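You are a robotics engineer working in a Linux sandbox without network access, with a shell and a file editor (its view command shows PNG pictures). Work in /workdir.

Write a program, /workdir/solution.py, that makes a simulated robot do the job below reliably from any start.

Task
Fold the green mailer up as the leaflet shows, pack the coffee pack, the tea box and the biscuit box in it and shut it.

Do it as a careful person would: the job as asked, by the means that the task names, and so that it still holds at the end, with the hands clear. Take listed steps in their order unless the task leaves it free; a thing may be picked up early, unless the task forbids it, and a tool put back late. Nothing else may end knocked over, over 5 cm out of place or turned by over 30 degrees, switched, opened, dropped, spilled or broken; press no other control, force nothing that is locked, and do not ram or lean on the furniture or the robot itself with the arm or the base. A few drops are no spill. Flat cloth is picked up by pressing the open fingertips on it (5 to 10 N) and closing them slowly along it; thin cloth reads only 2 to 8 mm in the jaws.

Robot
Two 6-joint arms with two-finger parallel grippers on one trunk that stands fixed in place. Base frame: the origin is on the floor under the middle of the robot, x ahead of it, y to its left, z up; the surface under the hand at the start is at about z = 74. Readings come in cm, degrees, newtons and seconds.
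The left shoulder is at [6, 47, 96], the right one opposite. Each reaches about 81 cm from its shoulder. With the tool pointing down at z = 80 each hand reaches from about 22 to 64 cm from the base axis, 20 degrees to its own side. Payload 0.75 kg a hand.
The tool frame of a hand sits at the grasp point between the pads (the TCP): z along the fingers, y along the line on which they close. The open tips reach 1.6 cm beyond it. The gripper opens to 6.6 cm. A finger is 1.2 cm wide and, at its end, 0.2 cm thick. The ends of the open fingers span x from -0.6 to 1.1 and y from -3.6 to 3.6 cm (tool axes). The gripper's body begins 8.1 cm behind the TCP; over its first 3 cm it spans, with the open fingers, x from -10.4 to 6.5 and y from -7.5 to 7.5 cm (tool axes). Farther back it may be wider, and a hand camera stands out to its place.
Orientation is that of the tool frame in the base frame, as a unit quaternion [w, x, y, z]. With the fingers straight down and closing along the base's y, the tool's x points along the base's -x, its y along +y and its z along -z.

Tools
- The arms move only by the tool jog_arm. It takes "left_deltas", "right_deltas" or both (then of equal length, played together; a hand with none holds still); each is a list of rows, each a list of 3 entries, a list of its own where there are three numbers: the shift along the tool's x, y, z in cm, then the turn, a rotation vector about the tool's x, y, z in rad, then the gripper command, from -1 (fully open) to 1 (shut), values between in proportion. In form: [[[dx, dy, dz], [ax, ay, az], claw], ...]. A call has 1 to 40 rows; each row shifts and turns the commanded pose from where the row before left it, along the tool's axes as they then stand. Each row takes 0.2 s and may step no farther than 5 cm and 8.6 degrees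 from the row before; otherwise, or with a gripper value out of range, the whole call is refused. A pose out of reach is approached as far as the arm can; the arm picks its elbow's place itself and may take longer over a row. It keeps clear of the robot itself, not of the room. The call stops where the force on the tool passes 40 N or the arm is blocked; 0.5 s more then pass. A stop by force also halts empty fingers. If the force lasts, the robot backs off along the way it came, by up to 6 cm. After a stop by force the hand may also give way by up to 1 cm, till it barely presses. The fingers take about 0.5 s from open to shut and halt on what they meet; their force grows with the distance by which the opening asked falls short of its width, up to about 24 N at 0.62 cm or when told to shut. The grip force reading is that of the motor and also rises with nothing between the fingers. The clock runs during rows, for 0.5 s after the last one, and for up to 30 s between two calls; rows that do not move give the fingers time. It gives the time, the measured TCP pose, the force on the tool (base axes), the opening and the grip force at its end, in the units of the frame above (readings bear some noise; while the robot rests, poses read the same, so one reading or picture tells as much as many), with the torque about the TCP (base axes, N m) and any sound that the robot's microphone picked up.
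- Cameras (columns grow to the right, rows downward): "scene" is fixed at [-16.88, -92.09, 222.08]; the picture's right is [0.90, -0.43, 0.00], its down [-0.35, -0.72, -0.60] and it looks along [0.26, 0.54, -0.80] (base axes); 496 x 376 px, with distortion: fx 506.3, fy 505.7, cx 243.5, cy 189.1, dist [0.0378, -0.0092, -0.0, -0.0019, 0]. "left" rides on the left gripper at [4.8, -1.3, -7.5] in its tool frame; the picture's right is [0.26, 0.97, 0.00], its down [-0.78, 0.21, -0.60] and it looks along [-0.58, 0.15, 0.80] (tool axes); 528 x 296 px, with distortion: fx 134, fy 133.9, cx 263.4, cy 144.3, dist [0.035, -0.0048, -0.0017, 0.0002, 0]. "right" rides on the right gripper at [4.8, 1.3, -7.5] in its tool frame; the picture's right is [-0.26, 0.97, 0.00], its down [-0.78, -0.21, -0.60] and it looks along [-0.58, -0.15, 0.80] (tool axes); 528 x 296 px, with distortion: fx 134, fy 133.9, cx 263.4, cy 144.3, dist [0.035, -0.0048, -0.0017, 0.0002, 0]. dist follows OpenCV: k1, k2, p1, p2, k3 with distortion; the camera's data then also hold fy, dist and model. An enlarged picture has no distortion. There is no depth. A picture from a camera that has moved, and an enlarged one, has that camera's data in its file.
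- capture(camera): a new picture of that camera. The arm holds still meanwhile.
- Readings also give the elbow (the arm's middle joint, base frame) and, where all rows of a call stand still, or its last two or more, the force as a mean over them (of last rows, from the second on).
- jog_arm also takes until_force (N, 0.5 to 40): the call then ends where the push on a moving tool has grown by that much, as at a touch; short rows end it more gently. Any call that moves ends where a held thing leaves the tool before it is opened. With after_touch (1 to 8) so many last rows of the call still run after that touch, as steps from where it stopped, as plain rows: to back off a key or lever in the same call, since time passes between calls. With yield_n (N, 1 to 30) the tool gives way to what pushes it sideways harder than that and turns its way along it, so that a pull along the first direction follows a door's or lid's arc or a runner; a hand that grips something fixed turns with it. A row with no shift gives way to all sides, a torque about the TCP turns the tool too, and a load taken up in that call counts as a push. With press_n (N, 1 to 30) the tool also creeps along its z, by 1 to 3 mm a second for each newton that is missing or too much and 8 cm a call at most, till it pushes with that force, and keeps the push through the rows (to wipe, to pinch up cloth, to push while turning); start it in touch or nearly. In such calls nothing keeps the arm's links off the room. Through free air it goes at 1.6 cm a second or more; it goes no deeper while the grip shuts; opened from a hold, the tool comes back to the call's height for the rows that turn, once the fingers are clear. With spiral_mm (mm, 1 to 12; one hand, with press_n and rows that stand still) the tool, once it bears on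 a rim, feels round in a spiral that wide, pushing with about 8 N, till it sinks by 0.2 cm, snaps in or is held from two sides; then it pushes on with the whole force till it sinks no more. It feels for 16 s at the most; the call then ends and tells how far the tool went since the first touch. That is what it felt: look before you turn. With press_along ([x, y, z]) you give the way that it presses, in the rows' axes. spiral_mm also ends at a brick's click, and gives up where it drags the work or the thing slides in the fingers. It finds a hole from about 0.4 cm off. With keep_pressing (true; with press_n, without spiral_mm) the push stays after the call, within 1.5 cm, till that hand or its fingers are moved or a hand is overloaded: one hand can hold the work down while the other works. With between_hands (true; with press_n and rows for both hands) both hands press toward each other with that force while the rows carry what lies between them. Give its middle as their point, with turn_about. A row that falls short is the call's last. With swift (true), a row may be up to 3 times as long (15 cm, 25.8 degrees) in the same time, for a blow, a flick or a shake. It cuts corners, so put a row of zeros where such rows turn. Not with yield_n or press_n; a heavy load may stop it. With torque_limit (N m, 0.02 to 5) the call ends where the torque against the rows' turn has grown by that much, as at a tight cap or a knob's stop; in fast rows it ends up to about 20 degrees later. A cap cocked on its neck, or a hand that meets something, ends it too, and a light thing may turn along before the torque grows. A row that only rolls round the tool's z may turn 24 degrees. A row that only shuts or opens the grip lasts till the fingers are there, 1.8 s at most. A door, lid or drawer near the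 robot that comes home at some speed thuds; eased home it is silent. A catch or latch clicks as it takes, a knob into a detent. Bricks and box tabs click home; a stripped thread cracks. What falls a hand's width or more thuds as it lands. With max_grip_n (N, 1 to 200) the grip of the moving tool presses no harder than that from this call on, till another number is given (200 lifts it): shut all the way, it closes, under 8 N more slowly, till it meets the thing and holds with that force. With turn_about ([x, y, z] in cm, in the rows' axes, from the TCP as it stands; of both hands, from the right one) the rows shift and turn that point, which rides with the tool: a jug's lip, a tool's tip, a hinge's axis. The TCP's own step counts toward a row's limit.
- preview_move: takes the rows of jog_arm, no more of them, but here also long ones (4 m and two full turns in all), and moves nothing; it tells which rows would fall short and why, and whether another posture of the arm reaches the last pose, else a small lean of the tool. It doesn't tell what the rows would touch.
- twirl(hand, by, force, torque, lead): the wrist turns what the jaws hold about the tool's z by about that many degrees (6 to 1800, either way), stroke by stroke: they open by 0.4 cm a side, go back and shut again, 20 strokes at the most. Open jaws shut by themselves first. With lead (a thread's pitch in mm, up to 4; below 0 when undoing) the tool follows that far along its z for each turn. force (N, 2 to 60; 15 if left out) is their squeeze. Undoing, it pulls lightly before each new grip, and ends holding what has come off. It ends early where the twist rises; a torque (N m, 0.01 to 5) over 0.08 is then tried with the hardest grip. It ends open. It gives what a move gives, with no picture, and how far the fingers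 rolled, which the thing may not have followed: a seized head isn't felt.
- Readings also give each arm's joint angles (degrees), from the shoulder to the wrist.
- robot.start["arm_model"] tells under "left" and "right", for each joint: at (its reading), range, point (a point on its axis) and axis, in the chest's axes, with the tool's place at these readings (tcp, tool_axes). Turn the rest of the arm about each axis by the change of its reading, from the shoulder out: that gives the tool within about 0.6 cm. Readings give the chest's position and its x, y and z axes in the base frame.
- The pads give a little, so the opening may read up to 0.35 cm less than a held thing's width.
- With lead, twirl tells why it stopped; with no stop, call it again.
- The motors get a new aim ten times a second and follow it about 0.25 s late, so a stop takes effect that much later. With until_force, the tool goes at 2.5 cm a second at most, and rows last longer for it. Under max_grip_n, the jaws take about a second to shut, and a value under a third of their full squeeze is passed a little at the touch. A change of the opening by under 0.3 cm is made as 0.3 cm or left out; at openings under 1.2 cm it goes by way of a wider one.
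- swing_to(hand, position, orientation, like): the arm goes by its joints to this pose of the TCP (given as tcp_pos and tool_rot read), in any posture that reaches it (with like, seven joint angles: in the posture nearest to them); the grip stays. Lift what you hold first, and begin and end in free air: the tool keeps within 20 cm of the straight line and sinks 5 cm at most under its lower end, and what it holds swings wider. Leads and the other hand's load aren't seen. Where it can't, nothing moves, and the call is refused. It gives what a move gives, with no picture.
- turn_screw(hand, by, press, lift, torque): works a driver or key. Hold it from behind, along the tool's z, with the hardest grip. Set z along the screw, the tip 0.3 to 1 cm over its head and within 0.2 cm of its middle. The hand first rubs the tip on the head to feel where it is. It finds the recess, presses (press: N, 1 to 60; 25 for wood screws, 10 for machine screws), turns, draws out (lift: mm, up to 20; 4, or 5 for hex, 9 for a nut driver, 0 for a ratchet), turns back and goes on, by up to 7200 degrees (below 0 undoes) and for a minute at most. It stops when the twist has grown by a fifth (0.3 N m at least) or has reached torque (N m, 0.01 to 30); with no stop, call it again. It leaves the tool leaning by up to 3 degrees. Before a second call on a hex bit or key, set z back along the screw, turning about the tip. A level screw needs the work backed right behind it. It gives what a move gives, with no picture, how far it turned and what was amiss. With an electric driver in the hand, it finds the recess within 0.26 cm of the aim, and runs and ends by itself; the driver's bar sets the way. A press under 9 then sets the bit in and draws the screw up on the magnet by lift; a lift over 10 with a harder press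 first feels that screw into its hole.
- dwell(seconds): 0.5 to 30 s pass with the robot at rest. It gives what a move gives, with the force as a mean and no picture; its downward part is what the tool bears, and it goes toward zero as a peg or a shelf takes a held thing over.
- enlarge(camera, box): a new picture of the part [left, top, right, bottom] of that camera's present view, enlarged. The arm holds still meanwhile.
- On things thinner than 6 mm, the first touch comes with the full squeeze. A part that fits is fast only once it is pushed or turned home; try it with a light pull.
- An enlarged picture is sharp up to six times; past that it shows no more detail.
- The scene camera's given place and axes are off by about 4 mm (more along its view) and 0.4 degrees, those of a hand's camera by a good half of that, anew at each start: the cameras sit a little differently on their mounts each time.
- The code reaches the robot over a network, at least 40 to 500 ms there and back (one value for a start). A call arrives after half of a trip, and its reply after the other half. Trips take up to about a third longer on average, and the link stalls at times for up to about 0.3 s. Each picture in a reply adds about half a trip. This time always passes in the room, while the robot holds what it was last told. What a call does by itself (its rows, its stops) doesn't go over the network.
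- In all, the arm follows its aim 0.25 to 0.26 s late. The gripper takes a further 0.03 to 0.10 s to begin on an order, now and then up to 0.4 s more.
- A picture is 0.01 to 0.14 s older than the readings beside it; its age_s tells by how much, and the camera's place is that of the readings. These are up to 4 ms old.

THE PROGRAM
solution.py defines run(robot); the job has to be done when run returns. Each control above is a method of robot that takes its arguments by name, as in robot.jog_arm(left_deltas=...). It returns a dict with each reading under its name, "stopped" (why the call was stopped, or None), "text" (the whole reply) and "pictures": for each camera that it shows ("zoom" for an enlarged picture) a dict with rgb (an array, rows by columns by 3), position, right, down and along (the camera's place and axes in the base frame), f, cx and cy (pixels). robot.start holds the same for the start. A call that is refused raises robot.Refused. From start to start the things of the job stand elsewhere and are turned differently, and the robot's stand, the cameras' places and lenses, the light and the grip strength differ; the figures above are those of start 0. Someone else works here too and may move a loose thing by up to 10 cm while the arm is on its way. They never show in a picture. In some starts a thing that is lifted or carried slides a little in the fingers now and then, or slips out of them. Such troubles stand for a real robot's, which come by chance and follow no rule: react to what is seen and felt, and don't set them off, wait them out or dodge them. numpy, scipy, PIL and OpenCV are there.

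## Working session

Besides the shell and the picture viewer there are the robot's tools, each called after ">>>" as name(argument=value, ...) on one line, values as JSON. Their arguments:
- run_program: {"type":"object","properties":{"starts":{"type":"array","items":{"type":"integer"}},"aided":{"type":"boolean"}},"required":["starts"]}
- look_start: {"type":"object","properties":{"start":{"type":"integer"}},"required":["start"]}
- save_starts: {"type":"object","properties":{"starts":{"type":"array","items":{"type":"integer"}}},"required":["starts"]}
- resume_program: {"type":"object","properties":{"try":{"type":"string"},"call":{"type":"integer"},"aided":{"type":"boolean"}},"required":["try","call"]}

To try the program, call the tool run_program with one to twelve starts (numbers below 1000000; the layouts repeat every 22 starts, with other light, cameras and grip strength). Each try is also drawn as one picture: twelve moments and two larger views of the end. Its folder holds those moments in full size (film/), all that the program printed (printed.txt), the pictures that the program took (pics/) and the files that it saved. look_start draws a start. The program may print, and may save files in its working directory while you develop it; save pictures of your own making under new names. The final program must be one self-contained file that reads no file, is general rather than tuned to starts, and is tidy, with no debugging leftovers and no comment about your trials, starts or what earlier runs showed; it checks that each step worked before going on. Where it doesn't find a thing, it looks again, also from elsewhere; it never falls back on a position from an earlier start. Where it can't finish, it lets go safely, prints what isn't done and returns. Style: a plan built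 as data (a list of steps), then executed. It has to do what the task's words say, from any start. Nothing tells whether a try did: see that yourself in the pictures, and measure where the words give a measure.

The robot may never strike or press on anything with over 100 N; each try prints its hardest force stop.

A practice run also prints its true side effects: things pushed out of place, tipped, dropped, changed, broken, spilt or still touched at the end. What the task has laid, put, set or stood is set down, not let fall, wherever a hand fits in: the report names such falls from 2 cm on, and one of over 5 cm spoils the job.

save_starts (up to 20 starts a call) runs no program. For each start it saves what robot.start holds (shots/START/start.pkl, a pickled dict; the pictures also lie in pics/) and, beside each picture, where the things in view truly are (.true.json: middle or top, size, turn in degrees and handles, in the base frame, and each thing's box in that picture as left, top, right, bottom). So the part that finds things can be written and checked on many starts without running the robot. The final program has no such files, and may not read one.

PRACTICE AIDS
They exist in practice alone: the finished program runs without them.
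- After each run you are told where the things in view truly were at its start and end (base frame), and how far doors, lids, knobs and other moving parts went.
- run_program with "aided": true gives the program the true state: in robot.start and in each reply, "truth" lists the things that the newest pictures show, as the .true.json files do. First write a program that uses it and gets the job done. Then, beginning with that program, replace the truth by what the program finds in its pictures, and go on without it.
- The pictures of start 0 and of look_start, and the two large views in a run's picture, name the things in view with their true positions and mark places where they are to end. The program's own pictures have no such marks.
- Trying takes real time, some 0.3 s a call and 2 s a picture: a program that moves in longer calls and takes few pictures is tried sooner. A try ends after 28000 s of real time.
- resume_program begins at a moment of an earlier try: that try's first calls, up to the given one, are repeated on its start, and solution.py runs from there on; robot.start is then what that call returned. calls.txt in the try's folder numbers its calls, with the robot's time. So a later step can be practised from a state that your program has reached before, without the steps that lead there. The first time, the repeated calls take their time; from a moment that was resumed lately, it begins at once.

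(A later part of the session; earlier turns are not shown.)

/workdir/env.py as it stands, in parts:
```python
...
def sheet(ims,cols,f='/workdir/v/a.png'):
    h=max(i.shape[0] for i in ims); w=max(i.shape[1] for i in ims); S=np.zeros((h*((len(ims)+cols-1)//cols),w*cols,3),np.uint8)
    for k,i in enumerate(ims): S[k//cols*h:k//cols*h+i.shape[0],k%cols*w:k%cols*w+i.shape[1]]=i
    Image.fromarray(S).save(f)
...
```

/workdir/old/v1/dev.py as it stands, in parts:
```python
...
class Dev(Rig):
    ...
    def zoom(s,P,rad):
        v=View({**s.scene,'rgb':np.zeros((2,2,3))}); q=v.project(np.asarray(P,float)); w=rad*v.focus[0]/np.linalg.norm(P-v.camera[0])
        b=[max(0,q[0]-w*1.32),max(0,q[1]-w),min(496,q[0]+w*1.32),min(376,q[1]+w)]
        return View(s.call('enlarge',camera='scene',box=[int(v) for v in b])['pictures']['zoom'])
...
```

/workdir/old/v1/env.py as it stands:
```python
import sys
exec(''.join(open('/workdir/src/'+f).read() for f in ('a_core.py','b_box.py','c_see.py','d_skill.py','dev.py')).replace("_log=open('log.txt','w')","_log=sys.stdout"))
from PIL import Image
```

>>> run_program(starts=[1012,1013,1014,1015,1016,1017,1018,1019,1020,1021,1022,1023], aided=false)

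```text
start 1012: the program ran to its end; ended at 1512 s after 633 calls; force stops 0; side effects: none; picture: runs/110_start1012/film.png
truly, at the start (base frame, cm): green mailer middle [29.9, 0.9, 74.1], turned -100.0 degrees; coffee pack middle [25.1, 29.6, 75.6], turned 113.0 degrees; green mailer inside top [30.3, 0.8, 74.3], turned -100.0 degrees; tea box middle [41.2, 30.8, 75.5], turned 127.0 degrees; biscuit box middle [28.6, -34.8, 75.3], turned 3.0 degrees; green mailer left inner wall middle [33.5, 21.0, 74.1], turned to 0.0 degrees (shut 90.0, open 0.0); green mailer left wall top middle [32.9, 17.6, 74.1], turned to 0.0 degrees (shut 90.0, open 0.0); green mailer left outer wall middle [32.3, 14.1, 74.1], turned to 0.0 degrees (shut 90.0, open 0.0); green mailer left back ear middle [41.2, 11.8, 74.1], turned to 0.0 degrees (shut 90.0, open 0.0); green mailer right back ear middle [36.6, -13.3, 74.1], turned to 0.0 degrees (shut 90.0, open 0.0); green mailer right outer wall middle [27.5, -12.4, 74.1], turned to 0.0 degrees (shut 90.0, open 0.0); green mailer back wall middle [39.1, -0.8, 74.1], turned to -0.0 degrees (shut 90.0, open 0.0); green mailer right wall top middle [26.9, -15.9, 74.1], turned to 0.0 degrees (shut 90.0, open 0.0); green mailer left front ear middle [23.1, 15.0, 74.1], turned to -0.0 degrees (shut 90.0, open 0.0); green mailer right lid wing middle [46.1, -13.8, 74.1], turned to 0.0 degrees (shut 90.0, open 0.0); green mailer right inner wall middle [26.3, -19.2, 74.1], turned to 0.0 degrees (shut 90.0, open 0.0)
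truly, at the end (base frame, cm): green mailer right wall top middle [36.2, -13.1, 80.4], turned to 94.8 degrees (shut 90.0, open 0.0); green mailer right outer wall middle [36.1, -13.5, 77.3], turned to 89.6 degrees (shut 90.0, open 0.0); green mailer right lid wing middle [36.3, -12.4, 77.9], turned to 89.0 degrees (shut 90.0, open 0.0); green mailer right inner wall middle [36.2, -12.8, 77.3], turned to 84.6 degrees (shut 90.0, open 0.0)
truly, parts that move: green mailer left inner wall turns from 90 (shut) to 0 (open) degrees: 0 at the start, 0 to 109.6 on the way, 86.1 at the end; green mailer left wall top turns from 90 (shut) to 0 (open) degrees: 0 at the start, -0.6 to 99 on the way, 93.5 at the end; green mailer left outer wall turns from 90 (shut) to 0 (open) degrees: 0 at the start, -0.1 to 90.4 on the way, 89.6 at the end; green mailer left back ear turns from 90 (shut) to 0 (open) degrees: 0 at the start, -69.9 to 147.5 on the way, 89.6 at the end; green mailer right back ear turns from 90 (shut) to 0 (open) degrees: 0 at the start, -67.9 to 148 on the way, 89.6 at the end; green mailer right outer wall turns from 90 (shut) to 0 (open) degrees: 0 at the start, 0 to 90.4 on the way, 89.6 at the end; green mailer back wall turns from 90 (shut) to 0 (open) degrees: -0 at the start, -0.6 to 159.5 on the way, 91.2 at the end; green mailer right wall top turns from 90 (shut) to 0 (open) degrees: 0 at the start, 0 to 99.5 on the way, 94.8 at the end
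The mailer is folded, packed and shut.

start 1013: the program ran to its end; ended at 1422 s after 610 calls; force stops 0; side effects: none; picture: runs/110_start1013/film.png
truly, at the start (base frame, cm): green mailer middle [34.7, -2.2, 74.1], turned -111.0 degrees; coffee pack middle [42.4, 42.9, 75.6], turned -16.0 degrees; green mailer inside top [35.1, -2.3, 74.3], turned -111.0 degrees; tea box middle [48.8, 25.9, 75.5], turned -111.0 degrees; biscuit box middle [29.6, -35.9, 75.3], turned 163.0 degrees; green mailer right outer wall middle [29.8, -14.7, 74.1], turned to 0.0 degrees (shut 90.0, open 0.0); green mailer right back ear middle [38.6, -17.4, 74.1], turned to 0.0 degrees (shut 90.0, open 0.0); green mailer right wall top middle [28.5, -18.0, 74.1], turned to 0.0 degrees (shut 90.0, open 0.0); green mailer back wall middle [43.4, -5.5, 74.1], turned to -0.0 degrees (shut 90.0, open 0.0); green mailer right front ear middle [21.5, -10.7, 74.1], turned to -0.0 degrees (shut 90.0, open 0.0); green mailer right inner wall middle [27.3, -21.2, 74.1], turned to 0.0 degrees (shut 90.0, open 0.0); green mailer front wall middle [26.0, 1.2, 74.1], turned to 0.0 degrees (shut 90.0, open 0.0); green mailer left inner wall middle [42.1, 16.9, 74.1], turned to 0.0 degrees (shut 90.0, open 0.0); green mailer right lid wing middle [47.8, -19.6, 74.1], turned to 0.0 degrees (shut 90.0, open 0.0); green mailer left wall top middle [40.8, 13.7, 74.1], turned to 0.0 degrees (shut 90.0, open 0.0); green mailer left front ear middle [30.7, 13.0, 74.1], turned to -0.0 degrees (shut 90.0, open 0.0)
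truly, at the end (base frame, cm): green mailer right wall top middle [35.2, -13.0, 80.4], turned to 94.8 degrees (shut 90.0, open 0.0); green mailer right outer wall middle [35.2, -13.3, 77.3], turned to 89.6 degrees (shut 90.0, open 0.0); green mailer right lid wing middle [35.3, -12.2, 77.9], turned to 89.0 degrees (shut 90.0, open 0.0); green mailer right inner wall middle [35.3, -12.6, 77.3], turned to 84.6 degrees (shut 90.0, open 0.0)
truly, parts that move: green mailer right outer wall turns from 90 (shut) to 0 (open) degrees: 0 at the start, 0 to 90.4 on the way, 89.6 at the end; green mailer right back ear turns from 90 (shut) to 0 (open) degrees: 0 at the start, -72.3 to 149.2 on the way, 89.6 at the end; green mailer right wall top turns from 90 (shut) to 0 (open) degrees: 0 at the start, 0 to 99.6 on the way, 94.8 at the end; green mailer back wall turns from 90 (shut) to 0 (open) degrees: -0 at the start, -0.5 to 160.4 on the way, 91.2 at the end; green mailer right front ear turns from 90 (shut) to 0 (open) degrees: -0 at the start, -1.3 to 150 on the way, 89.5 at the end; green mailer right inner wall turns from 90 (shut) to 0 (open) degrees: 0 at the start, -0.1 to 108.1 on the way, 84.6 at the end; green mailer front wall turns from 90 (shut) to 0 (open) degrees: 0 at the start, 0 to 135.1 on the way, 89.2 at the end; green mailer left inner wall turns from 90 (shut) to 0 (open) degrees: 0 at the start, 0 to 109.4 on the way, 84.6 at the end
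The mailer is folded, packed and shut.

start 1014: the program ran to its end; ended at 1751 s after 657 calls; force stops 0; side effects: none; picture: runs/110_start1014/film.png
truly, at the start (base frame, cm): green mailer middle [29.8, 2.7, 74.1], turned -118.0 degrees; coffee pack middle [23.4, 33.0, 75.6], turned 137.0 degrees; green mailer inside top [30.2, 2.6, 74.3], turned -118.0 degrees; tea box middle [48.6, 33.1, 75.5], turned -95.0 degrees; biscuit box middle [48.1, -32.5, 75.3], turned 161.0 degrees; green mailer left inner wall middle [39.4, 20.8, 74.1], turned to 0.0 degrees (shut 90.0, open 0.0); green mailer left wall top middle [37.8, 17.8, 74.1], turned to 0.0 degrees (shut 90.0, open 0.0); green mailer left front ear middle [27.7, 18.3, 74.1], turned to -0.0 degrees (shut 90.0, open 0.0); green mailer left outer wall middle [36.2, 14.7, 74.1], turned to 0.0 degrees (shut 90.0, open 0.0); green mailer right outer wall middle [23.5, -9.2, 74.1], turned to 0.0 degrees (shut 90.0, open 0.0); green mailer right back ear middle [32.0, -12.8, 74.1], turned to 0.0 degrees (shut 90.0, open 0.0); green mailer right wall top middle [21.9, -12.3, 74.1], turned to 0.0 degrees (shut 90.0, open 0.0); green mailer right inner wall middle [20.3, -15.3, 74.1], turned to 0.0 degrees (shut 90.0, open 0.0); green mailer back wall middle [38.1, -1.6, 74.1], turned to -0.0 degrees (shut 90.0, open 0.0); green mailer right front ear middle [15.8, -4.2, 74.1], turned to -0.0 degrees (shut 90.0, open 0.0); green mailer left back ear middle [43.9, 9.7, 74.1], turned to 0.0 degrees (shut 90.0, open 0.0)
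truly, at the end (base frame, cm): green mailer right wall top middle [36.3, -13.3, 80.4], turned to 94.8 degrees (shut 90.0, open 0.0); green mailer right outer wall middle [36.3, -13.7, 77.3], turned to 89.6 degrees (shut 90.0, open 0.0); green mailer right lid wing middle [36.4, -12.6, 77.9], turned to 89.0 degrees (shut 90.0, open 0.0); green mailer right inner wall middle [36.4, -13.0, 77.3], turned to 84.6 degrees (shut 90.0, open 0.0)
truly, parts that move: green mailer left inner wall turns from 90 (shut) to 0 (open) degrees: 0 at the start, 0 to 109.5 on the way, 86.3 at the end; green mailer left wall top turns from 90 (shut) to 0 (open) degrees: 0 at the start, -0.7 to 98 on the way, 93.1 at the end; green mailer left front ear turns from 90 (shut) to 0 (open) degrees: -0 at the start, -1.2 to 152.5 on the way, 89.5 at the end; green mailer left outer wall turns from 90 (shut) to 0 (open) degrees: 0 at the start, -0.1 to 90.4 on the way, 89.6 at the end; green mailer right outer wall turns from 90 (shut) to 0 (open) degrees: 0 at the start, 0 to 90.4 on the way, 89.6 at the end; green mailer right back ear turns from 90 (shut) to 0 (open) degrees: 0 at the start, -70.1 to 149.5 on the way, 89.6 at the end; green mailer right wall top turns from 90 (shut) to 0 (open) degrees: 0 at the start, 0 to 99.4 on the way, 94.8 at the end; green mailer right inner wall turns from 90 (shut) to 0 (open) degrees: 0 at the start, -0.1 to 107.1 on the way, 84.6 at the end
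The mailer is folded, packed and shut.

start 1015: the program ran to its end; ended at 1509 s after 645 calls; force stops 0; side effects: none; picture: runs/110_start1015/film.png
truly, at the start (base frame, cm): green mailer middle [23.7, 0.2, 74.1], turned -85.0 degrees; coffee pack middle [29.1, 36.5, 75.6], turned -63.0 degrees; green mailer inside top [24.1, 0.2, 74.3], turned -85.0 degrees; tea box middle [52.2, 27.9, 75.5], turned -49.0 degrees; biscuit box middle [42.7, -30.3, 75.3], turned 104.0 degrees; green mailer right back ear middle [33.8, -11.8, 74.1], turned to 0.0 degrees (shut 90.0, open 0.0); green mailer back wall middle [33.0, 0.9, 74.1], turned to -0.0 degrees (shut 90.0, open 0.0); green mailer right lid wing middle [43.1, -9.9, 74.1], turned to 0.0 degrees (shut 90.0, open 0.0); green mailer right outer wall middle [24.8, -13.3, 74.1], turned to 0.0 degrees (shut 90.0, open 0.0); green mailer lid middle [42.1, 1.6, 74.1], turned to -0.0 degrees (shut 90.0, open 0.0); green mailer right wall top middle [25.0, -16.8, 74.1], turned to 0.0 degrees (shut 90.0, open 0.0); green mailer right inner wall middle [25.3, -20.2, 74.1], turned to 0.0 degrees (shut 90.0, open 0.0); green mailer tuck flap middle [50.8, 2.3, 74.1], turned to -0.0 degrees (shut 90.0, open 0.0); green mailer right front ear middle [15.6, -13.3, 74.1], turned to -0.0 degrees (shut 90.0, open 0.0); green mailer left back ear middle [31.8, 13.6, 74.1], turned to 0.0 degrees (shut 90.0, open 0.0); green mailer left lid wing middle [41.3, 13.1, 74.1], turned to 0.0 degrees (shut 90.0, open 0.0)
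truly, at the end (base frame, cm): green mailer middle [37.3, -3.2, 74.1], turned -98.0 degrees; green mailer right wall top middle [35.8, -13.1, 80.4], turned to 94.8 degrees (shut 90.0, open 0.0); green mailer right front ear middle [32.4, -12.6, 77.2], turned to 89.5 degrees (shut 90.0, open 0.0); green mailer right outer wall middle [35.8, -13.5, 77.3], turned to 89.6 degrees (shut 90.0, open 0.0); green mailer right lid wing middle [36.0, -12.4, 77.9], turned to 89.0 degrees (shut 90.0, open 0.0); green mailer right inner wall middle [35.9, -12.8, 77.3], turned to 84.6 degrees (shut 90.0, open 0.0)
truly, parts that move: green mailer right back ear turns from 90 (shut) to 0 (open) degrees: 0 at the start, -69.9 to 150.8 on the way, 89.6 at the end; green mailer back wall turns from 90 (shut) to 0 (open) degrees: -0 at the start, -0.6 to 159.8 on the way, 91.1 at the end; green mailer right lid wing turns from 90 (shut) to 0 (open) degrees: 0 at the start, -8.3 to 90.9 on the way, 89 at the end; green mailer right outer wall turns from 90 (shut) to 0 (open) degrees: 0 at the start, 0 to 90.4 on the way, 89.6 at the end; green mailer lid turns from 90 (shut) to 0 (open) degrees: -0 at the start, -51.2 to 91.1 on the way, 91.1 at the end; green mailer right wall top turns from 90 (shut) to 0 (open) degrees: 0 at the start, 0 to 99.3 on the way, 94.8 at the end; green mailer right inner wall turns from 90 (shut) to 0 (open) degrees: 0 at the start, -0.1 to 107.7 on the way, 84.6 at the end; green mailer tuck flap turns from 90 (shut) to 0 (open) degrees: -0 at the start, -0.7 to 106.9 on the way, 88.5 at the end
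The mailer is folded, packed and shut.

start 1016: the program ran to its end; ended at 1581 s after 692 calls; force stops 0; side effects: none; picture: runs/110_start1016/film.png
truly, at the start (base frame, cm): green mailer middle [29.8, 0.0, 74.1], turned -85.0 degrees; coffee pack middle [29.4, 33.6, 75.6], turned -122.0 degrees; green mailer inside top [30.2, 0.0, 74.3], turned -85.0 degrees; tea box middle [55.0, 29.3, 75.5], turned -99.0 degrees; biscuit box middle [21.9, -35.0, 75.3], turned 107.0 degrees; green mailer left inner wall middle [28.1, 20.3, 74.1], turned to 0.0 degrees (shut 90.0, open 0.0); green mailer left back ear middle [37.9, 13.4, 74.1], turned to 0.0 degrees (shut 90.0, open 0.0); green mailer left wall top middle [28.4, 16.9, 74.1], turned to 0.0 degrees (shut 90.0, open 0.0); green mailer left lid wing middle [47.3, 13.0, 74.1], turned to 0.0 degrees (shut 90.0, open 0.0); green mailer left outer wall middle [28.7, 13.4, 74.1], turned to 0.0 degrees (shut 90.0, open 0.0); green mailer left front ear middle [19.6, 11.9, 74.1], turned to -0.0 degrees (shut 90.0, open 0.0); green mailer right inner wall middle [31.5, -20.4, 74.1], turned to 0.0 degrees (shut 90.0, open 0.0); green mailer back wall middle [39.1, 0.7, 74.1], turned to -0.0 degrees (shut 90.0, open 0.0); green mailer lid middle [48.2, 1.5, 74.1], turned to -0.0 degrees (shut 90.0, open 0.0); green mailer right wall top middle [31.2, -17.0, 74.1], turned to 0.0 degrees (shut 90.0, open 0.0); long wide pane middle [44.5, -78.5, 74.5], turned 0.0 degrees
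truly, at the end (base frame, cm): green mailer right wall top middle [35.7, -12.8, 80.4], turned to 94.8 degrees (shut 90.0, open 0.0); green mailer right outer wall middle [35.6, -13.2, 77.3], turned to 89.6 degrees (shut 90.0, open 0.0); green mailer right lid wing middle [35.8, -12.1, 77.9], turned to 89.0 degrees (shut 90.0, open 0.0); green mailer right inner wall middle [35.7, -12.4, 77.3], turned to 84.5 degrees (shut 90.0, open 0.0)
truly, parts that move: green mailer left inner wall turns from 90 (shut) to 0 (open) degrees: 0 at the start, 0 to 109.8 on the way, 84.9 at the end; green mailer left back ear turns from 90 (shut) to 0 (open) degrees: 0 at the start, -71.6 to 151.4 on the way, 89.6 at the end; green mailer left wall top turns from 90 (shut) to 0 (open) degrees: 0 at the start, -0.6 to 98.1 on the way, 94.5 at the end; green mailer left lid wing turns from 90 (shut) to 0 (open) degrees: 0 at the start, -16 to 91.1 on the way, 89 at the end; green mailer left outer wall turns from 90 (shut) to 0 (open) degrees: 0 at the start, -0.1 to 90.4 on the way, 89.6 at the end; green mailer left front ear turns from 90 (shut) to 0 (open) degrees: -0 at the start, -1.4 to 150.3 on the way, 89.5 at the end; green mailer right inner wall turns from 90 (shut) to 0 (open) degrees: 0 at the start, -0.1 to 102.5 on the way, 84.5 at the end; green mailer back wall turns from 90 (shut) to 0 (open) degrees: -0 at the start, -0.8 to 160.1 on the way, 91.2 at the end
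The mailer is folded, packed and shut.

start 1017: the program ran to its end; ended at 1561 s after 664 calls; force stops 1, the hardest at 40 N; side effects: none; picture: runs/110_start1017/film.png
truly, at the start (base frame, cm): green mailer middle [28.8, 5.4, 74.1], turned -80.0 degrees; coffee pack middle [33.4, 35.1, 75.6], turned -163.0 degrees; green mailer inside top [29.2, 5.5, 74.3], turned -80.0 degrees; tea box middle [45.6, 30.5, 75.5], turned -164.0 degrees; biscuit box middle [27.5, -37.1, 75.3], turned -123.0 degrees; green mailer left back ear middle [35.7, 19.5, 74.1], turned to 0.0 degrees (shut 90.0, open 0.0); green mailer left lid wing middle [45.2, 19.9, 74.1], turned to 0.0 degrees (shut 90.0, open 0.0); green mailer right outer wall middle [31.1, -7.9, 74.1], turned to 0.0 degrees (shut 90.0, open 0.0); green mailer right wall top middle [31.7, -11.3, 74.1], turned to 0.0 degrees (shut 90.0, open 0.0); green mailer right back ear middle [40.0, -5.6, 74.1], turned to 0.0 degrees (shut 90.0, open 0.0); green mailer right inner wall middle [32.3, -14.7, 74.1], turned to 0.0 degrees (shut 90.0, open 0.0); green mailer left wall top middle [26.0, 22.2, 74.1], turned to 0.0 degrees (shut 90.0, open 0.0); green mailer left inner wall middle [25.4, 25.5, 74.1], turned to 0.0 degrees (shut 90.0, open 0.0); green mailer left outer wall middle [26.5, 18.7, 74.1], turned to 0.0 degrees (shut 90.0, open 0.0); green mailer right front ear middle [22.0, -8.7, 74.1], turned to -0.0 degrees (shut 90.0, open 0.0); green mailer back wall middle [38.0, 7.0, 74.1], turned to -0.0 degrees (shut 90.0, open 0.0)
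truly, at the end (base frame, cm): green mailer right wall top middle [35.5, -12.7, 80.4], turned to 94.0 degrees (shut 90.0, open 0.0); green mailer right outer wall middle [35.4, -13.0, 77.3], turned to 89.6 degrees (shut 90.0, open 0.0); green mailer right lid wing middle [35.6, -11.9, 77.9], turned to 88.9 degrees (shut 90.0, open 0.0); green mailer right inner wall middle [35.5, -12.3, 77.3], turned to 85.4 degrees (shut 90.0, open 0.0)
truly, parts that move: green mailer left back ear turns from 90 (shut) to 0 (open) degrees: 0 at the start, -70.7 to 150.9 on the way, 89.6 at the end; green mailer left lid wing turns from 90 (shut) to 0 (open) degrees: 0 at the start, -13 to 91.1 on the way, 88.9 at the end; green mailer right outer wall turns from 90 (shut) to 0 (open) degrees: 0 at the start, 0 to 90.4 on the way, 89.6 at the end; green mailer right wall top turns from 90 (shut) to 0 (open) degrees: 0 at the start, 0 to 99.5 on the way, 94 at the end; green mailer right back ear turns from 90 (shut) to 0 (open) degrees: 0 at the start, -69.1 to 147 on the way, 89.6 at the end; green mailer right inner wall turns from 90 (shut) to 0 (open) degrees: 0 at the start, 0 to 109.4 on the way, 85.4 at the end; green mailer left wall top turns from 90 (shut) to 0 (open) degrees: 0 at the start, -0.7 to 99.1 on the way, 93.9 at the end; green mailer left inner wall turns from 90 (shut) to 0 (open) degrees: 0 at the start, 0 to 110 on the way, 85.6 at the end
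lay the blank straight: an arm was stopped: stopped in row 14 (left hand): the force on the tool passed its limit at 40 N (the readings are from after the stop); the commanded pose is now the measured one
The mailer is folded, packed and shut.

start 1018: the program ran to its end; ended at 1690 s after 664 calls; force stops 0; side effects: none; picture: runs/110_start1018/film.png
truly, at the start (base frame, cm): green mailer middle [32.0, 2.1, 74.1], turned -85.0 degrees; coffee pack middle [24.9, 37.5, 75.6], turned 31.0 degrees; green mailer inside top [32.4, 2.2, 74.3], turned -85.0 degrees; tea box middle [43.1, 31.2, 75.5], turned -96.0 degrees; biscuit box middle [25.5, -30.1, 75.3], turned 51.0 degrees; green mailer right outer wall middle [33.2, -11.3, 74.1], turned to 0.0 degrees (shut 90.0, open 0.0); green mailer right wall top middle [33.5, -14.8, 74.1], turned to 0.0 degrees (shut 90.0, open 0.0); green mailer right back ear middle [42.3, -9.7, 74.1], turned to 0.0 degrees (shut 90.0, open 0.0); green mailer right inner wall middle [33.8, -18.2, 74.1], turned to 0.0 degrees (shut 90.0, open 0.0); green mailer right front ear middle [24.0, -11.4, 74.1], turned to -0.0 degrees (shut 90.0, open 0.0); green mailer back wall middle [41.3, 3.0, 74.1], turned to -0.0 degrees (shut 90.0, open 0.0); green mailer front wall middle [22.8, 1.3, 74.1], turned to 0.0 degrees (shut 90.0, open 0.0); green mailer right lid wing middle [51.5, -7.7, 74.1], turned to 0.0 degrees (shut 90.0, open 0.0); green mailer lid middle [50.4, 3.8, 74.1], turned to -0.0 degrees (shut 90.0, open 0.0); green mailer left inner wall middle [30.1, 22.5, 74.1], turned to 0.0 degrees (shut 90.0, open 0.0); green mailer left back ear middle [40.0, 15.7, 74.1], turned to 0.0 degrees (shut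 90.0, open 0.0)
truly, at the end (base frame, cm): green mailer right wall top middle [35.3, -13.0, 80.4], turned to 94.8 degrees (shut 90.0, open 0.0); green mailer right outer wall middle [35.2, -13.4, 77.3], turned to 89.6 degrees (shut 90.0, open 0.0); green mailer right lid wing middle [35.4, -12.3, 77.9], turned to 89.0 degrees (shut 90.0, open 0.0); green mailer right inner wall middle [35.3, -12.6, 77.3], turned to 84.6 degrees (shut 90.0, open 0.0)
truly, parts that move: green mailer right outer wall turns from 90 (shut) to 0 (open) degrees: 0 at the start, 0 to 90.4 on the way, 89.6 at the end; green mailer right wall top turns from 90 (shut) to 0 (open) degrees: 0 at the start, 0 to 99.7 on the way, 94.8 at the end; green mailer right back ear turns from 90 (shut) to 0 (open) degrees: 0 at the start, -69.8 to 145.8 on the way, 89.6 at the end; green mailer right inner wall turns from 90 (shut) to 0 (open) degrees: 0 at the start, 0 to 102.9 on the way, 84.6 at the end; green mailer right front ear turns from 90 (shut) to 0 (open) degrees: -0 at the start, -1.3 to 153.1 on the way, 89.5 at the end; green mailer back wall turns from 90 (shut) to 0 (open) degrees: -0 at the start, -0.6 to 160 on the way, 91.1 at the end; green mailer front wall turns from 90 (shut) to 0 (open) degrees: 0 at the start, 0 to 135.3 on the way, 89.3 at the end; green mailer right lid wing turns from 90 (shut) to 0 (open) degrees: 0 at the start, -8.3 to 91.7 on the way, 89 at the end
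The mailer is folded, packed and shut.

start 1019: the program ran to its end; ended at 1586 s after 599 calls; force stops 0; side effects: none; picture: runs/110_start1019/film.png
truly, at the start (base frame, cm): green mailer middle [28.0, 6.8, 74.1], turned -102.0 degrees; coffee pack middle [33.1, 40.1, 75.6], turned 173.0 degrees; green mailer inside top [28.4, 6.7, 74.3], turned -102.0 degrees; tea box middle [46.6, 24.3, 75.5], turned -134.0 degrees; biscuit box middle [42.5, -36.4, 75.3], turned -155.0 degrees; green mailer right back ear middle [34.5, -7.5, 74.1], turned to 0.0 degrees (shut 90.0, open 0.0); green mailer back wall middle [37.2, 4.9, 74.1], turned to -0.0 degrees (shut 90.0, open 0.0); green mailer right lid wing middle [43.9, -8.2, 74.1], turned to 0.0 degrees (shut 90.0, open 0.0); green mailer right outer wall middle [25.3, -6.4, 74.1], turned to 0.0 degrees (shut 90.0, open 0.0); green mailer lid middle [46.1, 3.1, 74.1], turned to -0.0 degrees (shut 90.0, open 0.0); green mailer right wall top middle [24.6, -9.8, 74.1], turned to 0.0 degrees (shut 90.0, open 0.0); green mailer right inner wall middle [23.9, -13.2, 74.1], turned to 0.0 degrees (shut 90.0, open 0.0); green mailer tuck flap middle [54.7, 1.3, 74.1], turned to -0.0 degrees (shut 90.0, open 0.0); green mailer front wall middle [18.9, 8.7, 74.1], turned to 0.0 degrees (shut 90.0, open 0.0); green mailer left inner wall middle [32.1, 26.8, 74.1], turned to 0.0 degrees (shut 90.0, open 0.0); green mailer left wall top middle [31.4, 23.4, 74.1], turned to 0.0 degrees (shut 90.0, open 0.0)
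truly, at the end (base frame, cm): green mailer right wall top middle [36.3, -13.2, 80.4], turned to 94.7 degrees (shut 90.0, open 0.0); green mailer right outer wall middle [36.3, -13.5, 77.3], turned to 89.6 degrees (shut 90.0, open 0.0); green mailer right lid wing middle [36.4, -12.4, 77.9], turned to 89.0 degrees (shut 90.0, open 0.0); green mailer right inner wall middle [36.4, -12.8, 77.3], turned to 84.6 degrees (shut 90.0, open 0.0)
truly, parts that move: green mailer right back ear turns from 90 (shut) to 0 (open) degrees: 0 at the start, -68.8 to 147.2 on the way, 89.6 at the end; green mailer back wall turns from 90 (shut) to 0 (open) degrees: -0 at the start, -0.6 to 159.7 on the way, 91.2 at the end; green mailer right lid wing turns from 90 (shut) to 0 (open) degrees: 0 at the start, -8.2 to 91.8 on the way, 89 at the end; green mailer right outer wall turns from 90 (shut) to 0 (open) degrees: 0 at the start, 0 to 90.4 on the way, 89.6 at the end; green mailer lid turns from 90 (shut) to 0 (open) degrees: -0 at the start, -52.3 to 91 on the way, 91 at the end; green mailer right wall top turns from 90 (shut) to 0 (open) degrees: 0 at the start, 0 to 99.9 on the way, 94.7 at the end; green mailer right inner wall turns from 90 (shut) to 0 (open) degrees: 0 at the start, 0 to 109.4 on the way, 84.6 at the end; green mailer tuck flap turns from 90 (shut) to 0 (open) degrees: -0 at the start, -0.7 to 110.1 on the way, 88.6 at the end
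The mailer is folded, packed and shut.

start 1020: the program ran to its end; ended at 1559 s after 657 calls; force stops 0; side effects: none; picture: runs/110_start1020/film.png
truly, at the start (base frame, cm): green mailer middle [30.4, 6.4, 74.1], turned -71.0 degrees; coffee pack middle [23.3, 40.5, 75.6], turned 10.0 degrees; green mailer inside top [30.8, 6.6, 74.3], turned -71.0 degrees; tea box middle [40.0, 36.5, 75.5], turned -162.0 degrees; biscuit box middle [50.7, -34.4, 75.3], turned 173.0 degrees; green mailer right outer wall middle [34.9, -6.3, 74.1], turned to 0.0 degrees (shut 90.0, open 0.0); green mailer right wall top middle [36.0, -9.6, 74.1], turned to 0.0 degrees (shut 90.0, open 0.0); green mailer right inner wall middle [37.1, -12.8, 74.1], turned to 0.0 degrees (shut 90.0, open 0.0); green mailer left lid wing middle [44.2, 23.4, 74.1], turned to 0.0 degrees (shut 90.0, open 0.0); green mailer right front ear middle [26.0, -8.6, 74.1], turned to -0.0 degrees (shut 90.0, open 0.0); green mailer right back ear middle [43.3, -2.6, 74.1], turned to 0.0 degrees (shut 90.0, open 0.0); green mailer left back ear middle [34.9, 21.5, 74.1], turned to 0.0 degrees (shut 90.0, open 0.0); green mailer front wall middle [21.7, 3.4, 74.1], turned to 0.0 degrees (shut 90.0, open 0.0); green mailer back wall middle [39.2, 9.5, 74.1], turned to -0.0 degrees (shut 90.0, open 0.0); green mailer left inner wall middle [23.7, 25.7, 74.1], turned to 0.0 degrees (shut 90.0, open 0.0); green mailer left wall top middle [24.8, 22.5, 74.1], turned to 0.0 degrees (shut 90.0, open 0.0)
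truly, at the end (base frame, cm): green mailer right wall top middle [35.9, -13.1, 80.4], turned to 94.8 degrees (shut 90.0, open 0.0); green mailer right outer wall middle [35.8, -13.4, 77.3], turned to 89.6 degrees (shut 90.0, open 0.0); green mailer right lid wing middle [36.0, -12.3, 77.9], turned to 89.0 degrees (shut 90.0, open 0.0); green mailer right inner wall middle [35.9, -12.7, 77.3], turned to 84.6 degrees (shut 90.0, open 0.0)
truly, parts that move: green mailer right outer wall turns from 90 (shut) to 0 (open) degrees: 0 at the start, 0 to 90.4 on the way, 89.6 at the end; green mailer right wall top turns from 90 (shut) to 0 (open) degrees: 0 at the start, -0.1 to 99.8 on the way, 94.8 at the end; green mailer right inner wall turns from 90 (shut) to 0 (open) degrees: 0 at the start, 0 to 109 on the way, 84.6 at the end; green mailer left lid wing turns from 90 (shut) to 0 (open) degrees: 0 at the start, -16.2 to 92.2 on the way, 89 at the end; green mailer right front ear turns from 90 (shut) to 0 (open) degrees: -0 at the start, -1.3 to 149.4 on the way, 89.5 at the end; green mailer right back ear turns from 90 (shut) to 0 (open) degrees: 0 at the start, -68 to 147.1 on the way, 89.6 at the end; green mailer left back ear turns from 90 (shut) to 0 (open) degrees: 0 at the start, -70.6 to 151.8 on the way, 89.6 at the end; green mailer front wall turns from 90 (shut) to 0 (open) degrees: 0 at the start, 0 to 135.2 on the way, 89.2 at the end
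The mailer is folded, packed and shut.

start 1021: the program ran to its end; ended at 1661 s after 651 calls; force stops 1, the hardest at 40 N; side effects: none; picture: runs/110_start1021/film.png
truly, at the start (base frame, cm): green mailer middle [32.1, 9.1, 74.1], turned -117.0 degrees; coffee pack middle [30.6, 45.2, 75.6], turned 71.0 degrees; green mailer inside top [32.4, 9.0, 74.3], turned -117.0 degrees; tea box middle [50.6, 34.3, 75.5], turned -74.0 degrees; biscuit box middle [43.5, -33.0, 75.3], turned 13.0 degrees; green mailer right outer wall middle [26.0, -2.9, 74.1], turned to 0.0 degrees (shut 90.0, open 0.0); green mailer right wall top middle [24.5, -6.0, 74.1], turned to 0.0 degrees (shut 90.0, open 0.0); green mailer right back ear middle [34.6, -6.4, 74.1], turned to 0.0 degrees (shut 90.0, open 0.0); green mailer right inner wall middle [22.9, -9.1, 74.1], turned to 0.0 degrees (shut 90.0, open 0.0); green mailer right front ear middle [18.2, 1.9, 74.1], turned to -0.0 degrees (shut 90.0, open 0.0); green mailer back wall middle [40.4, 5.0, 74.1], turned to -0.0 degrees (shut 90.0, open 0.0); green mailer right lid wing middle [43.5, -9.5, 74.1], turned to 0.0 degrees (shut 90.0, open 0.0); green mailer front wall middle [23.8, 13.3, 74.1], turned to 0.0 degrees (shut 90.0, open 0.0); green mailer left front ear middle [29.6, 24.6, 74.1], turned to -0.0 degrees (shut 90.0, open 0.0); green mailer left outer wall middle [38.1, 21.2, 74.1], turned to 0.0 degrees (shut 90.0, open 0.0); green mailer lid middle [48.6, 0.9, 74.1], turned to -0.0 degrees (shut 90.0, open 0.0)
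truly, at the end (base frame, cm): green mailer middle [37.2, -2.8, 74.1], turned -93.0 degrees; green mailer right wall top middle [36.6, -12.8, 80.4], turned to 94.8 degrees (shut 90.0, open 0.0); green mailer right outer wall middle [36.6, -13.2, 77.3], turned to 89.6 degrees (shut 90.0, open 0.0); green mailer right lid wing middle [36.7, -12.0, 77.9], turned to 89.0 degrees (shut 90.0, open 0.0); green mailer right inner wall middle [36.7, -12.4, 77.3], turned to 84.6 degrees (shut 90.0, open 0.0)
truly, parts that move: green mailer right outer wall turns from 90 (shut) to 0 (open) degrees: 0 at the start, 0 to 90.4 on the way, 89.6 at the end; green mailer right wall top turns from 90 (shut) to 0 (open) degrees: 0 at the start, 0 to 99.5 on the way, 94.8 at the end; green mailer right back ear turns from 90 (shut) to 0 (open) degrees: 0 at the start, -69.7 to 145.5 on the way, 89.6 at the end; green mailer right inner wall turns from 90 (shut) to 0 (open) degrees: 0 at the start, -0.1 to 109.7 on the way, 84.6 at the end; green mailer right front ear turns from 90 (shut) to 0 (open) degrees: -0 at the start, -1.3 to 153.3 on the way, 89.5 at the end; green mailer back wall turns from 90 (shut) to 0 (open) degrees: -0 at the start, -0.7 to 159.7 on the way, 91.2 at the end; green mailer right lid wing turns from 90 (shut) to 0 (open) degrees: 0 at the start, -7.9 to 93.7 on the way, 89 at the end; green mailer front wall turns from 90 (shut) to 0 (open) degrees: 0 at the start, 0 to 135.4 on the way, 89.2 at the end
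push the blank outward: an arm was stopped: stopped in row 5 (left hand): the force on the tool passed its limit at 40 N (the readings are from after the stop); the commanded pose is now the measured one
The mailer is folded, packed and shut.

start 1022: the program ran to its end; ended at 1868 s after 720 calls; force stops 1, the hardest at 40 N; side effects: none; picture: runs/110_start1022/film.png
truly, at the start (base frame, cm): green mailer middle [29.0, -3.1, 74.1], turned -58.0 degrees; coffee pack middle [51.9, 28.5, 75.6], turned -131.0 degrees; green mailer inside top [29.3, -2.9, 74.3], turned -58.0 degrees; tea box middle [31.9, 34.9, 75.5], turned 66.0 degrees; biscuit box middle [34.1, -31.9, 75.3], turned 34.0 degrees; green mailer right outer wall middle [36.1, -14.6, 74.1], turned to 0.0 degrees (shut 90.0, open 0.0); green mailer left lid wing middle [38.7, 16.5, 74.1], turned to 0.0 degrees (shut 90.0, open 0.0); green mailer right back ear middle [43.5, -9.1, 74.1], turned to 0.0 degrees (shut 90.0, open 0.0); green mailer right wall top middle [37.9, -17.6, 74.1], turned to 0.0 degrees (shut 90.0, open 0.0); green mailer back wall middle [36.9, 1.8, 74.1], turned to -0.0 degrees (shut 90.0, open 0.0); green mailer right front ear middle [27.9, -18.8, 74.1], turned to -0.0 degrees (shut 90.0, open 0.0); green mailer right inner wall middle [39.7, -20.5, 74.1], turned to 0.0 degrees (shut 90.0, open 0.0); green mailer front wall middle [21.1, -8.0, 74.1], turned to 0.0 degrees (shut 90.0, open 0.0); green mailer tuck flap middle [52.2, 11.2, 74.1], turned to -0.0 degrees (shut 90.0, open 0.0); green mailer right lid wing middle [50.8, -3.2, 74.1], turned to 0.0 degrees (shut 90.0, open 0.0); green mailer lid middle [44.7, 6.6, 74.1], turned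 to -0.0 degrees (shut 90.0, open 0.0)
truly, at the end (base frame, cm): green mailer right wall top middle [36.1, -12.3, 80.4], turned to 93.5 degrees (shut 90.0, open 0.0); green mailer right outer wall middle [36.1, -12.6, 77.3], turned to 89.6 degrees (shut 90.0, open 0.0); green mailer right lid wing middle [36.2, -11.5, 77.9], turned to 89.0 degrees (shut 90.0, open 0.0); green mailer right inner wall middle [36.1, -11.9, 77.3], turned to 85.9 degrees (shut 90.0, open 0.0)
truly, parts that move: green mailer right outer wall turns from 90 (shut) to 0 (open) degrees: 0 at the start, 0 to 90.4 on the way, 89.6 at the end; green mailer left lid wing turns from 90 (shut) to 0 (open) degrees: 0 at the start, -10.6 to 90.1 on the way, 89 at the end; green mailer right back ear turns from 90 (shut) to 0 (open) degrees: 0 at the start, -70.3 to 148.5 on the way, 89.6 at the end; green mailer right wall top turns from 90 (shut) to 0 (open) degrees: 0 at the start, 0 to 99.4 on the way, 93.5 at the end; green mailer back wall turns from 90 (shut) to 0 (open) degrees: -0 at the start, -0.7 to 160.1 on the way, 91.1 at the end; green mailer right front ear turns from 90 (shut) to 0 (open) degrees: -0 at the start, -0.2 to 151.3 on the way, 89.5 at the end; green mailer right inner wall turns from 90 (shut) to 0 (open) degrees: 0 at the start, 0 to 107.7 on the way, 85.9 at the end; green mailer front wall turns from 90 (shut) to 0 (open) degrees: 0 at the start, 0 to 131.2 on the way, 89.3 at the end
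lay the blank straight: an arm was stopped: stopped in row 18 (left hand): the force on the tool passed its limit at 40 N (the readings are from after the stop); the commanded pose is now the measured one
pack the coffee pack: the hand has no room at the coffee pack
The mailer is folded, packed and shut.

start 1023: the program ran to its end; ended at 1602 s after 650 calls; force stops 0; side effects: none; picture: runs/110_start1023/film.png
truly, at the start (base frame, cm): green mailer middle [31.4, 1.2, 74.1], turned -102.0 degrees; coffee pack middle [29.2, 32.3, 75.6], turned -63.0 degrees; green mailer inside top [31.8, 1.1, 74.3], turned -102.0 degrees; tea box middle [51.2, 23.2, 75.5], turned 84.0 degrees; biscuit box middle [38.4, -30.5, 75.3], turned -126.0 degrees; green mailer right back ear middle [37.8, -13.2, 74.1], turned to 0.0 degrees (shut 90.0, open 0.0); green mailer right outer wall middle [28.7, -12.1, 74.1], turned to 0.0 degrees (shut 90.0, open 0.0); green mailer right wall top middle [28.0, -15.5, 74.1], turned to 0.0 degrees (shut 90.0, open 0.0); green mailer back wall middle [40.5, -0.7, 74.1], turned to -0.0 degrees (shut 90.0, open 0.0); green mailer left inner wall middle [35.5, 21.2, 74.1], turned to 0.0 degrees (shut 90.0, open 0.0); green mailer right inner wall middle [27.3, -18.8, 74.1], turned to 0.0 degrees (shut 90.0, open 0.0); green mailer right lid wing middle [47.2, -13.9, 74.1], turned to 0.0 degrees (shut 90.0, open 0.0); green mailer left wall top middle [34.8, 17.8, 74.1], turned to 0.0 degrees (shut 90.0, open 0.0); green mailer right front ear middle [19.9, -9.5, 74.1], turned to -0.0 degrees (shut 90.0, open 0.0); green mailer left back ear middle [42.9, 11.8, 74.1], turned to 0.0 degrees (shut 90.0, open 0.0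); green mailer lid middle [49.5, -2.5, 74.1], turned to -0.0 degrees (shut 90.0, open 0.0)
truly, at the end (base frame, cm): green mailer middle [37.2, -3.3, 74.1], turned -101.0 degrees; green mailer right wall top middle [35.2, -13.1, 80.4], turned to 93.9 degrees (shut 90.0, open 0.0); green mailer right outer wall middle [35.1, -13.4, 77.3], turned to 89.6 degrees (shut 90.0, open 0.0); green mailer right lid wing middle [35.4, -12.3, 77.9], turned to 88.9 degrees (shut 90.0, open 0.0); green mailer right inner wall middle [35.3, -12.7, 77.3], turned to 85.6 degrees (shut 90.0, open 0.0)
truly, parts that move: green mailer right back ear turns from 90 (shut) to 0 (open) degrees: 0 at the start, -70.8 to 146.2 on the way, 89.6 at the end; green mailer right outer wall turns from 90 (shut) to 0 (open) degrees: 0 at the start, 0 to 90.4 on the way, 89.6 at the end; green mailer right wall top turns from 90 (shut) to 0 (open) degrees: 0 at the start, 0 to 99.1 on the way, 93.9 at the end; green mailer back wall turns from 90 (shut) to 0 (open) degrees: -0 at the start, -0.7 to 160.1 on the way, 91.2 at the end; green mailer left inner wall turns from 90 (shut) to 0 (open) degrees: 0 at the start, 0 to 109.9 on the way, 86 at the end; green mailer right inner wall turns from 90 (shut) to 0 (open) degrees: 0 at the start, -0.1 to 109.8 on the way, 85.6 at the end; green mailer right lid wing turns from 90 (shut) to 0 (open) degrees: 0 at the start, -8.6 to 91.3 on the way, 88.9 at the end; green mailer left wall top turns from 90 (shut) to 0 (open) degrees: 0 at the start, -0.6 to 98.3 on the way, 93.5 at the end
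pack the biscuit box: an arm was stopped: stopped in row 2 (right hand): the held thing left the tool; the commanded pose is now the measured one
The mailer is folded, packed and shut.
```

```bash
cd /workdir && cmp solution.py old/final_110.py && cmp solution.py runs/110_start1023/solution.py && echo same; python3 - <<'EOF'
from env import *
import glob,os
from PIL import ImageDraw
tiles=[];ends=[]
for s in range(1012,1024):
    fs=sorted(glob.glob(f'runs/110_start{s}/pics/*zoom.png'),key=lambda f:int(os.path.basename(f).split('_')[0]))
    best=None
    for f in fs[-9:]:
        im=np.float32(Image.open(f).convert('RGB')); r,g,b=np.moveaxis(im,-1,0)
        n=((r>1.6*g)&(r>70)).sum()
        if n>150: best=f
    for f,L in ((best or fs[-6],tiles),(fs[-1],ends)):
        im=Image.open(f).convert('RGB'); im.thumbnail((260,230)); ImageDraw.Draw(im).text((3,3),f'{s} {os.path.basename(f)[:-9]}',fill=(255,0,255)); L.append(np.array(im))
sheet(tiles[:6]+ends[:6]+tiles[6:]+ends[6:],6)
EOF
grep -n -i "left the tool\|thud" runs/110_start1023/calls.txt | head; ls runs/110_start1023/film
```

```text
same
00_0s.png
01_37s.png
02_79s.png
03_183s.png
04_260s.png
05_365s.png
06_529s.png
07_740s.png
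08_972s.png
09_1203s.png
10_1413s.png
11_1602s.png
```

View /workdir/v/a.png

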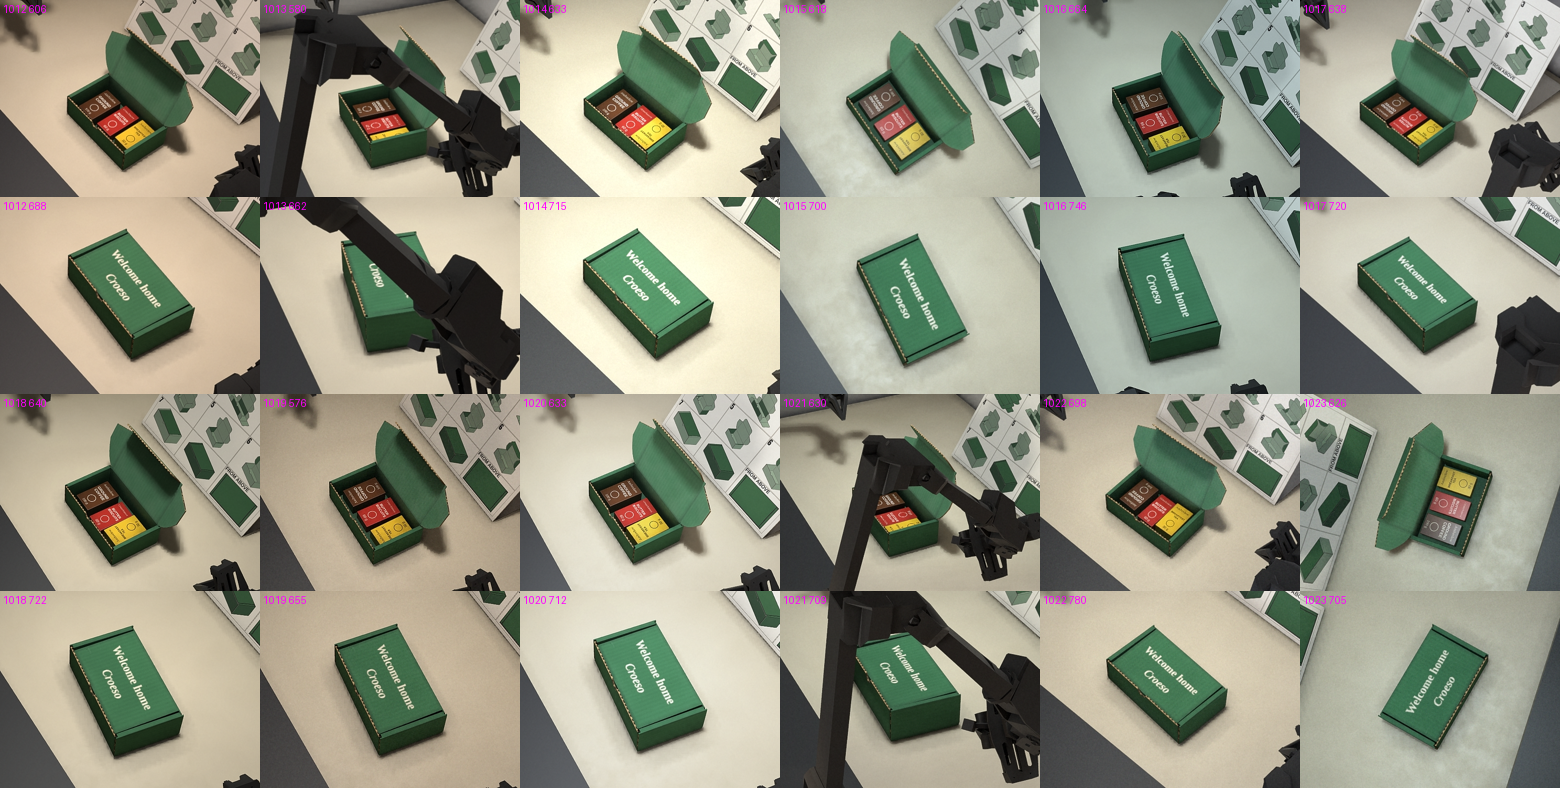

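View /workdir/runs/110_start1023/film.png

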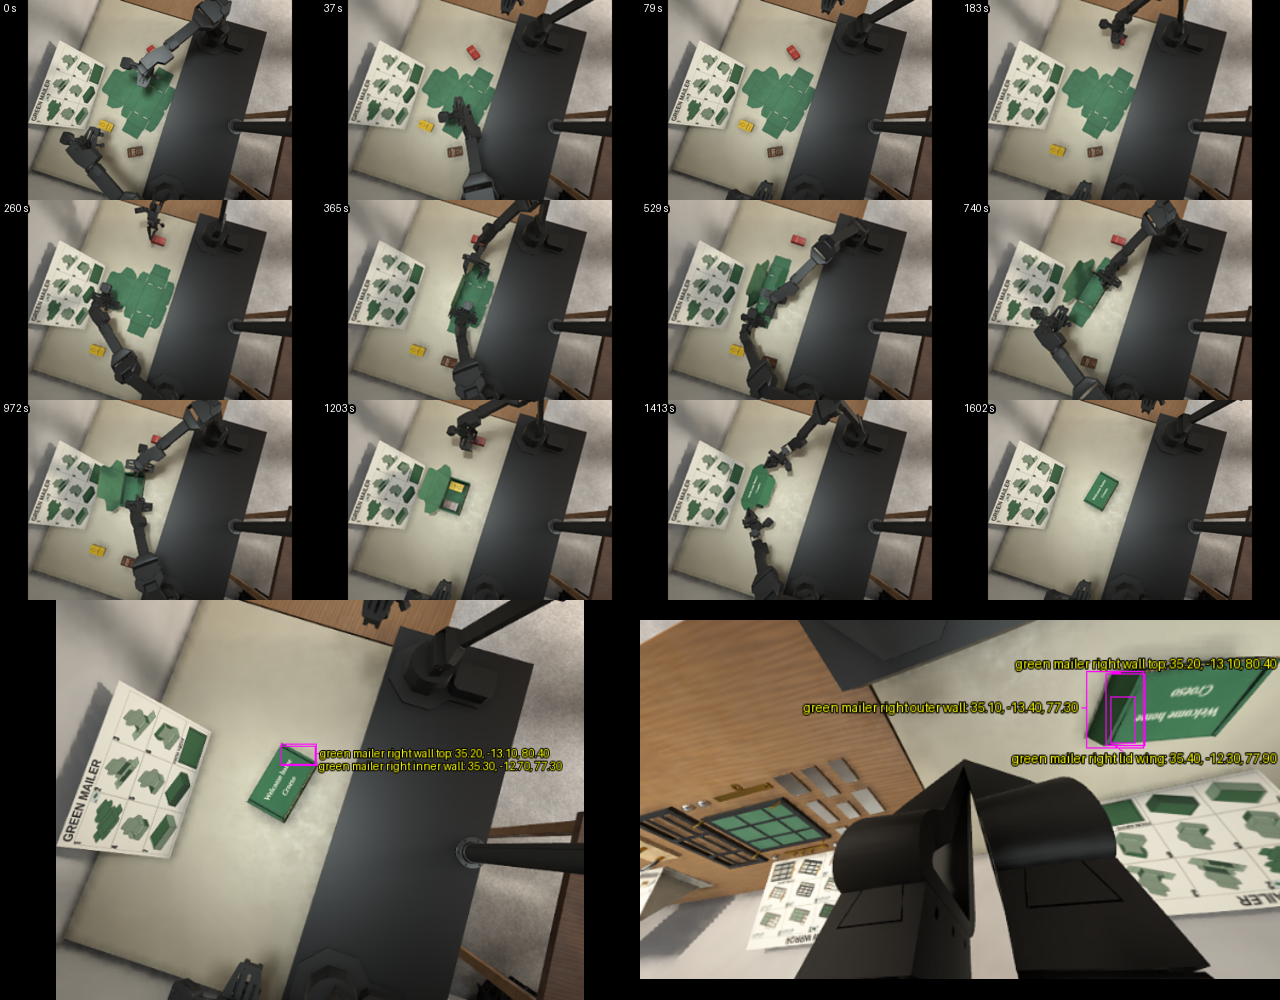

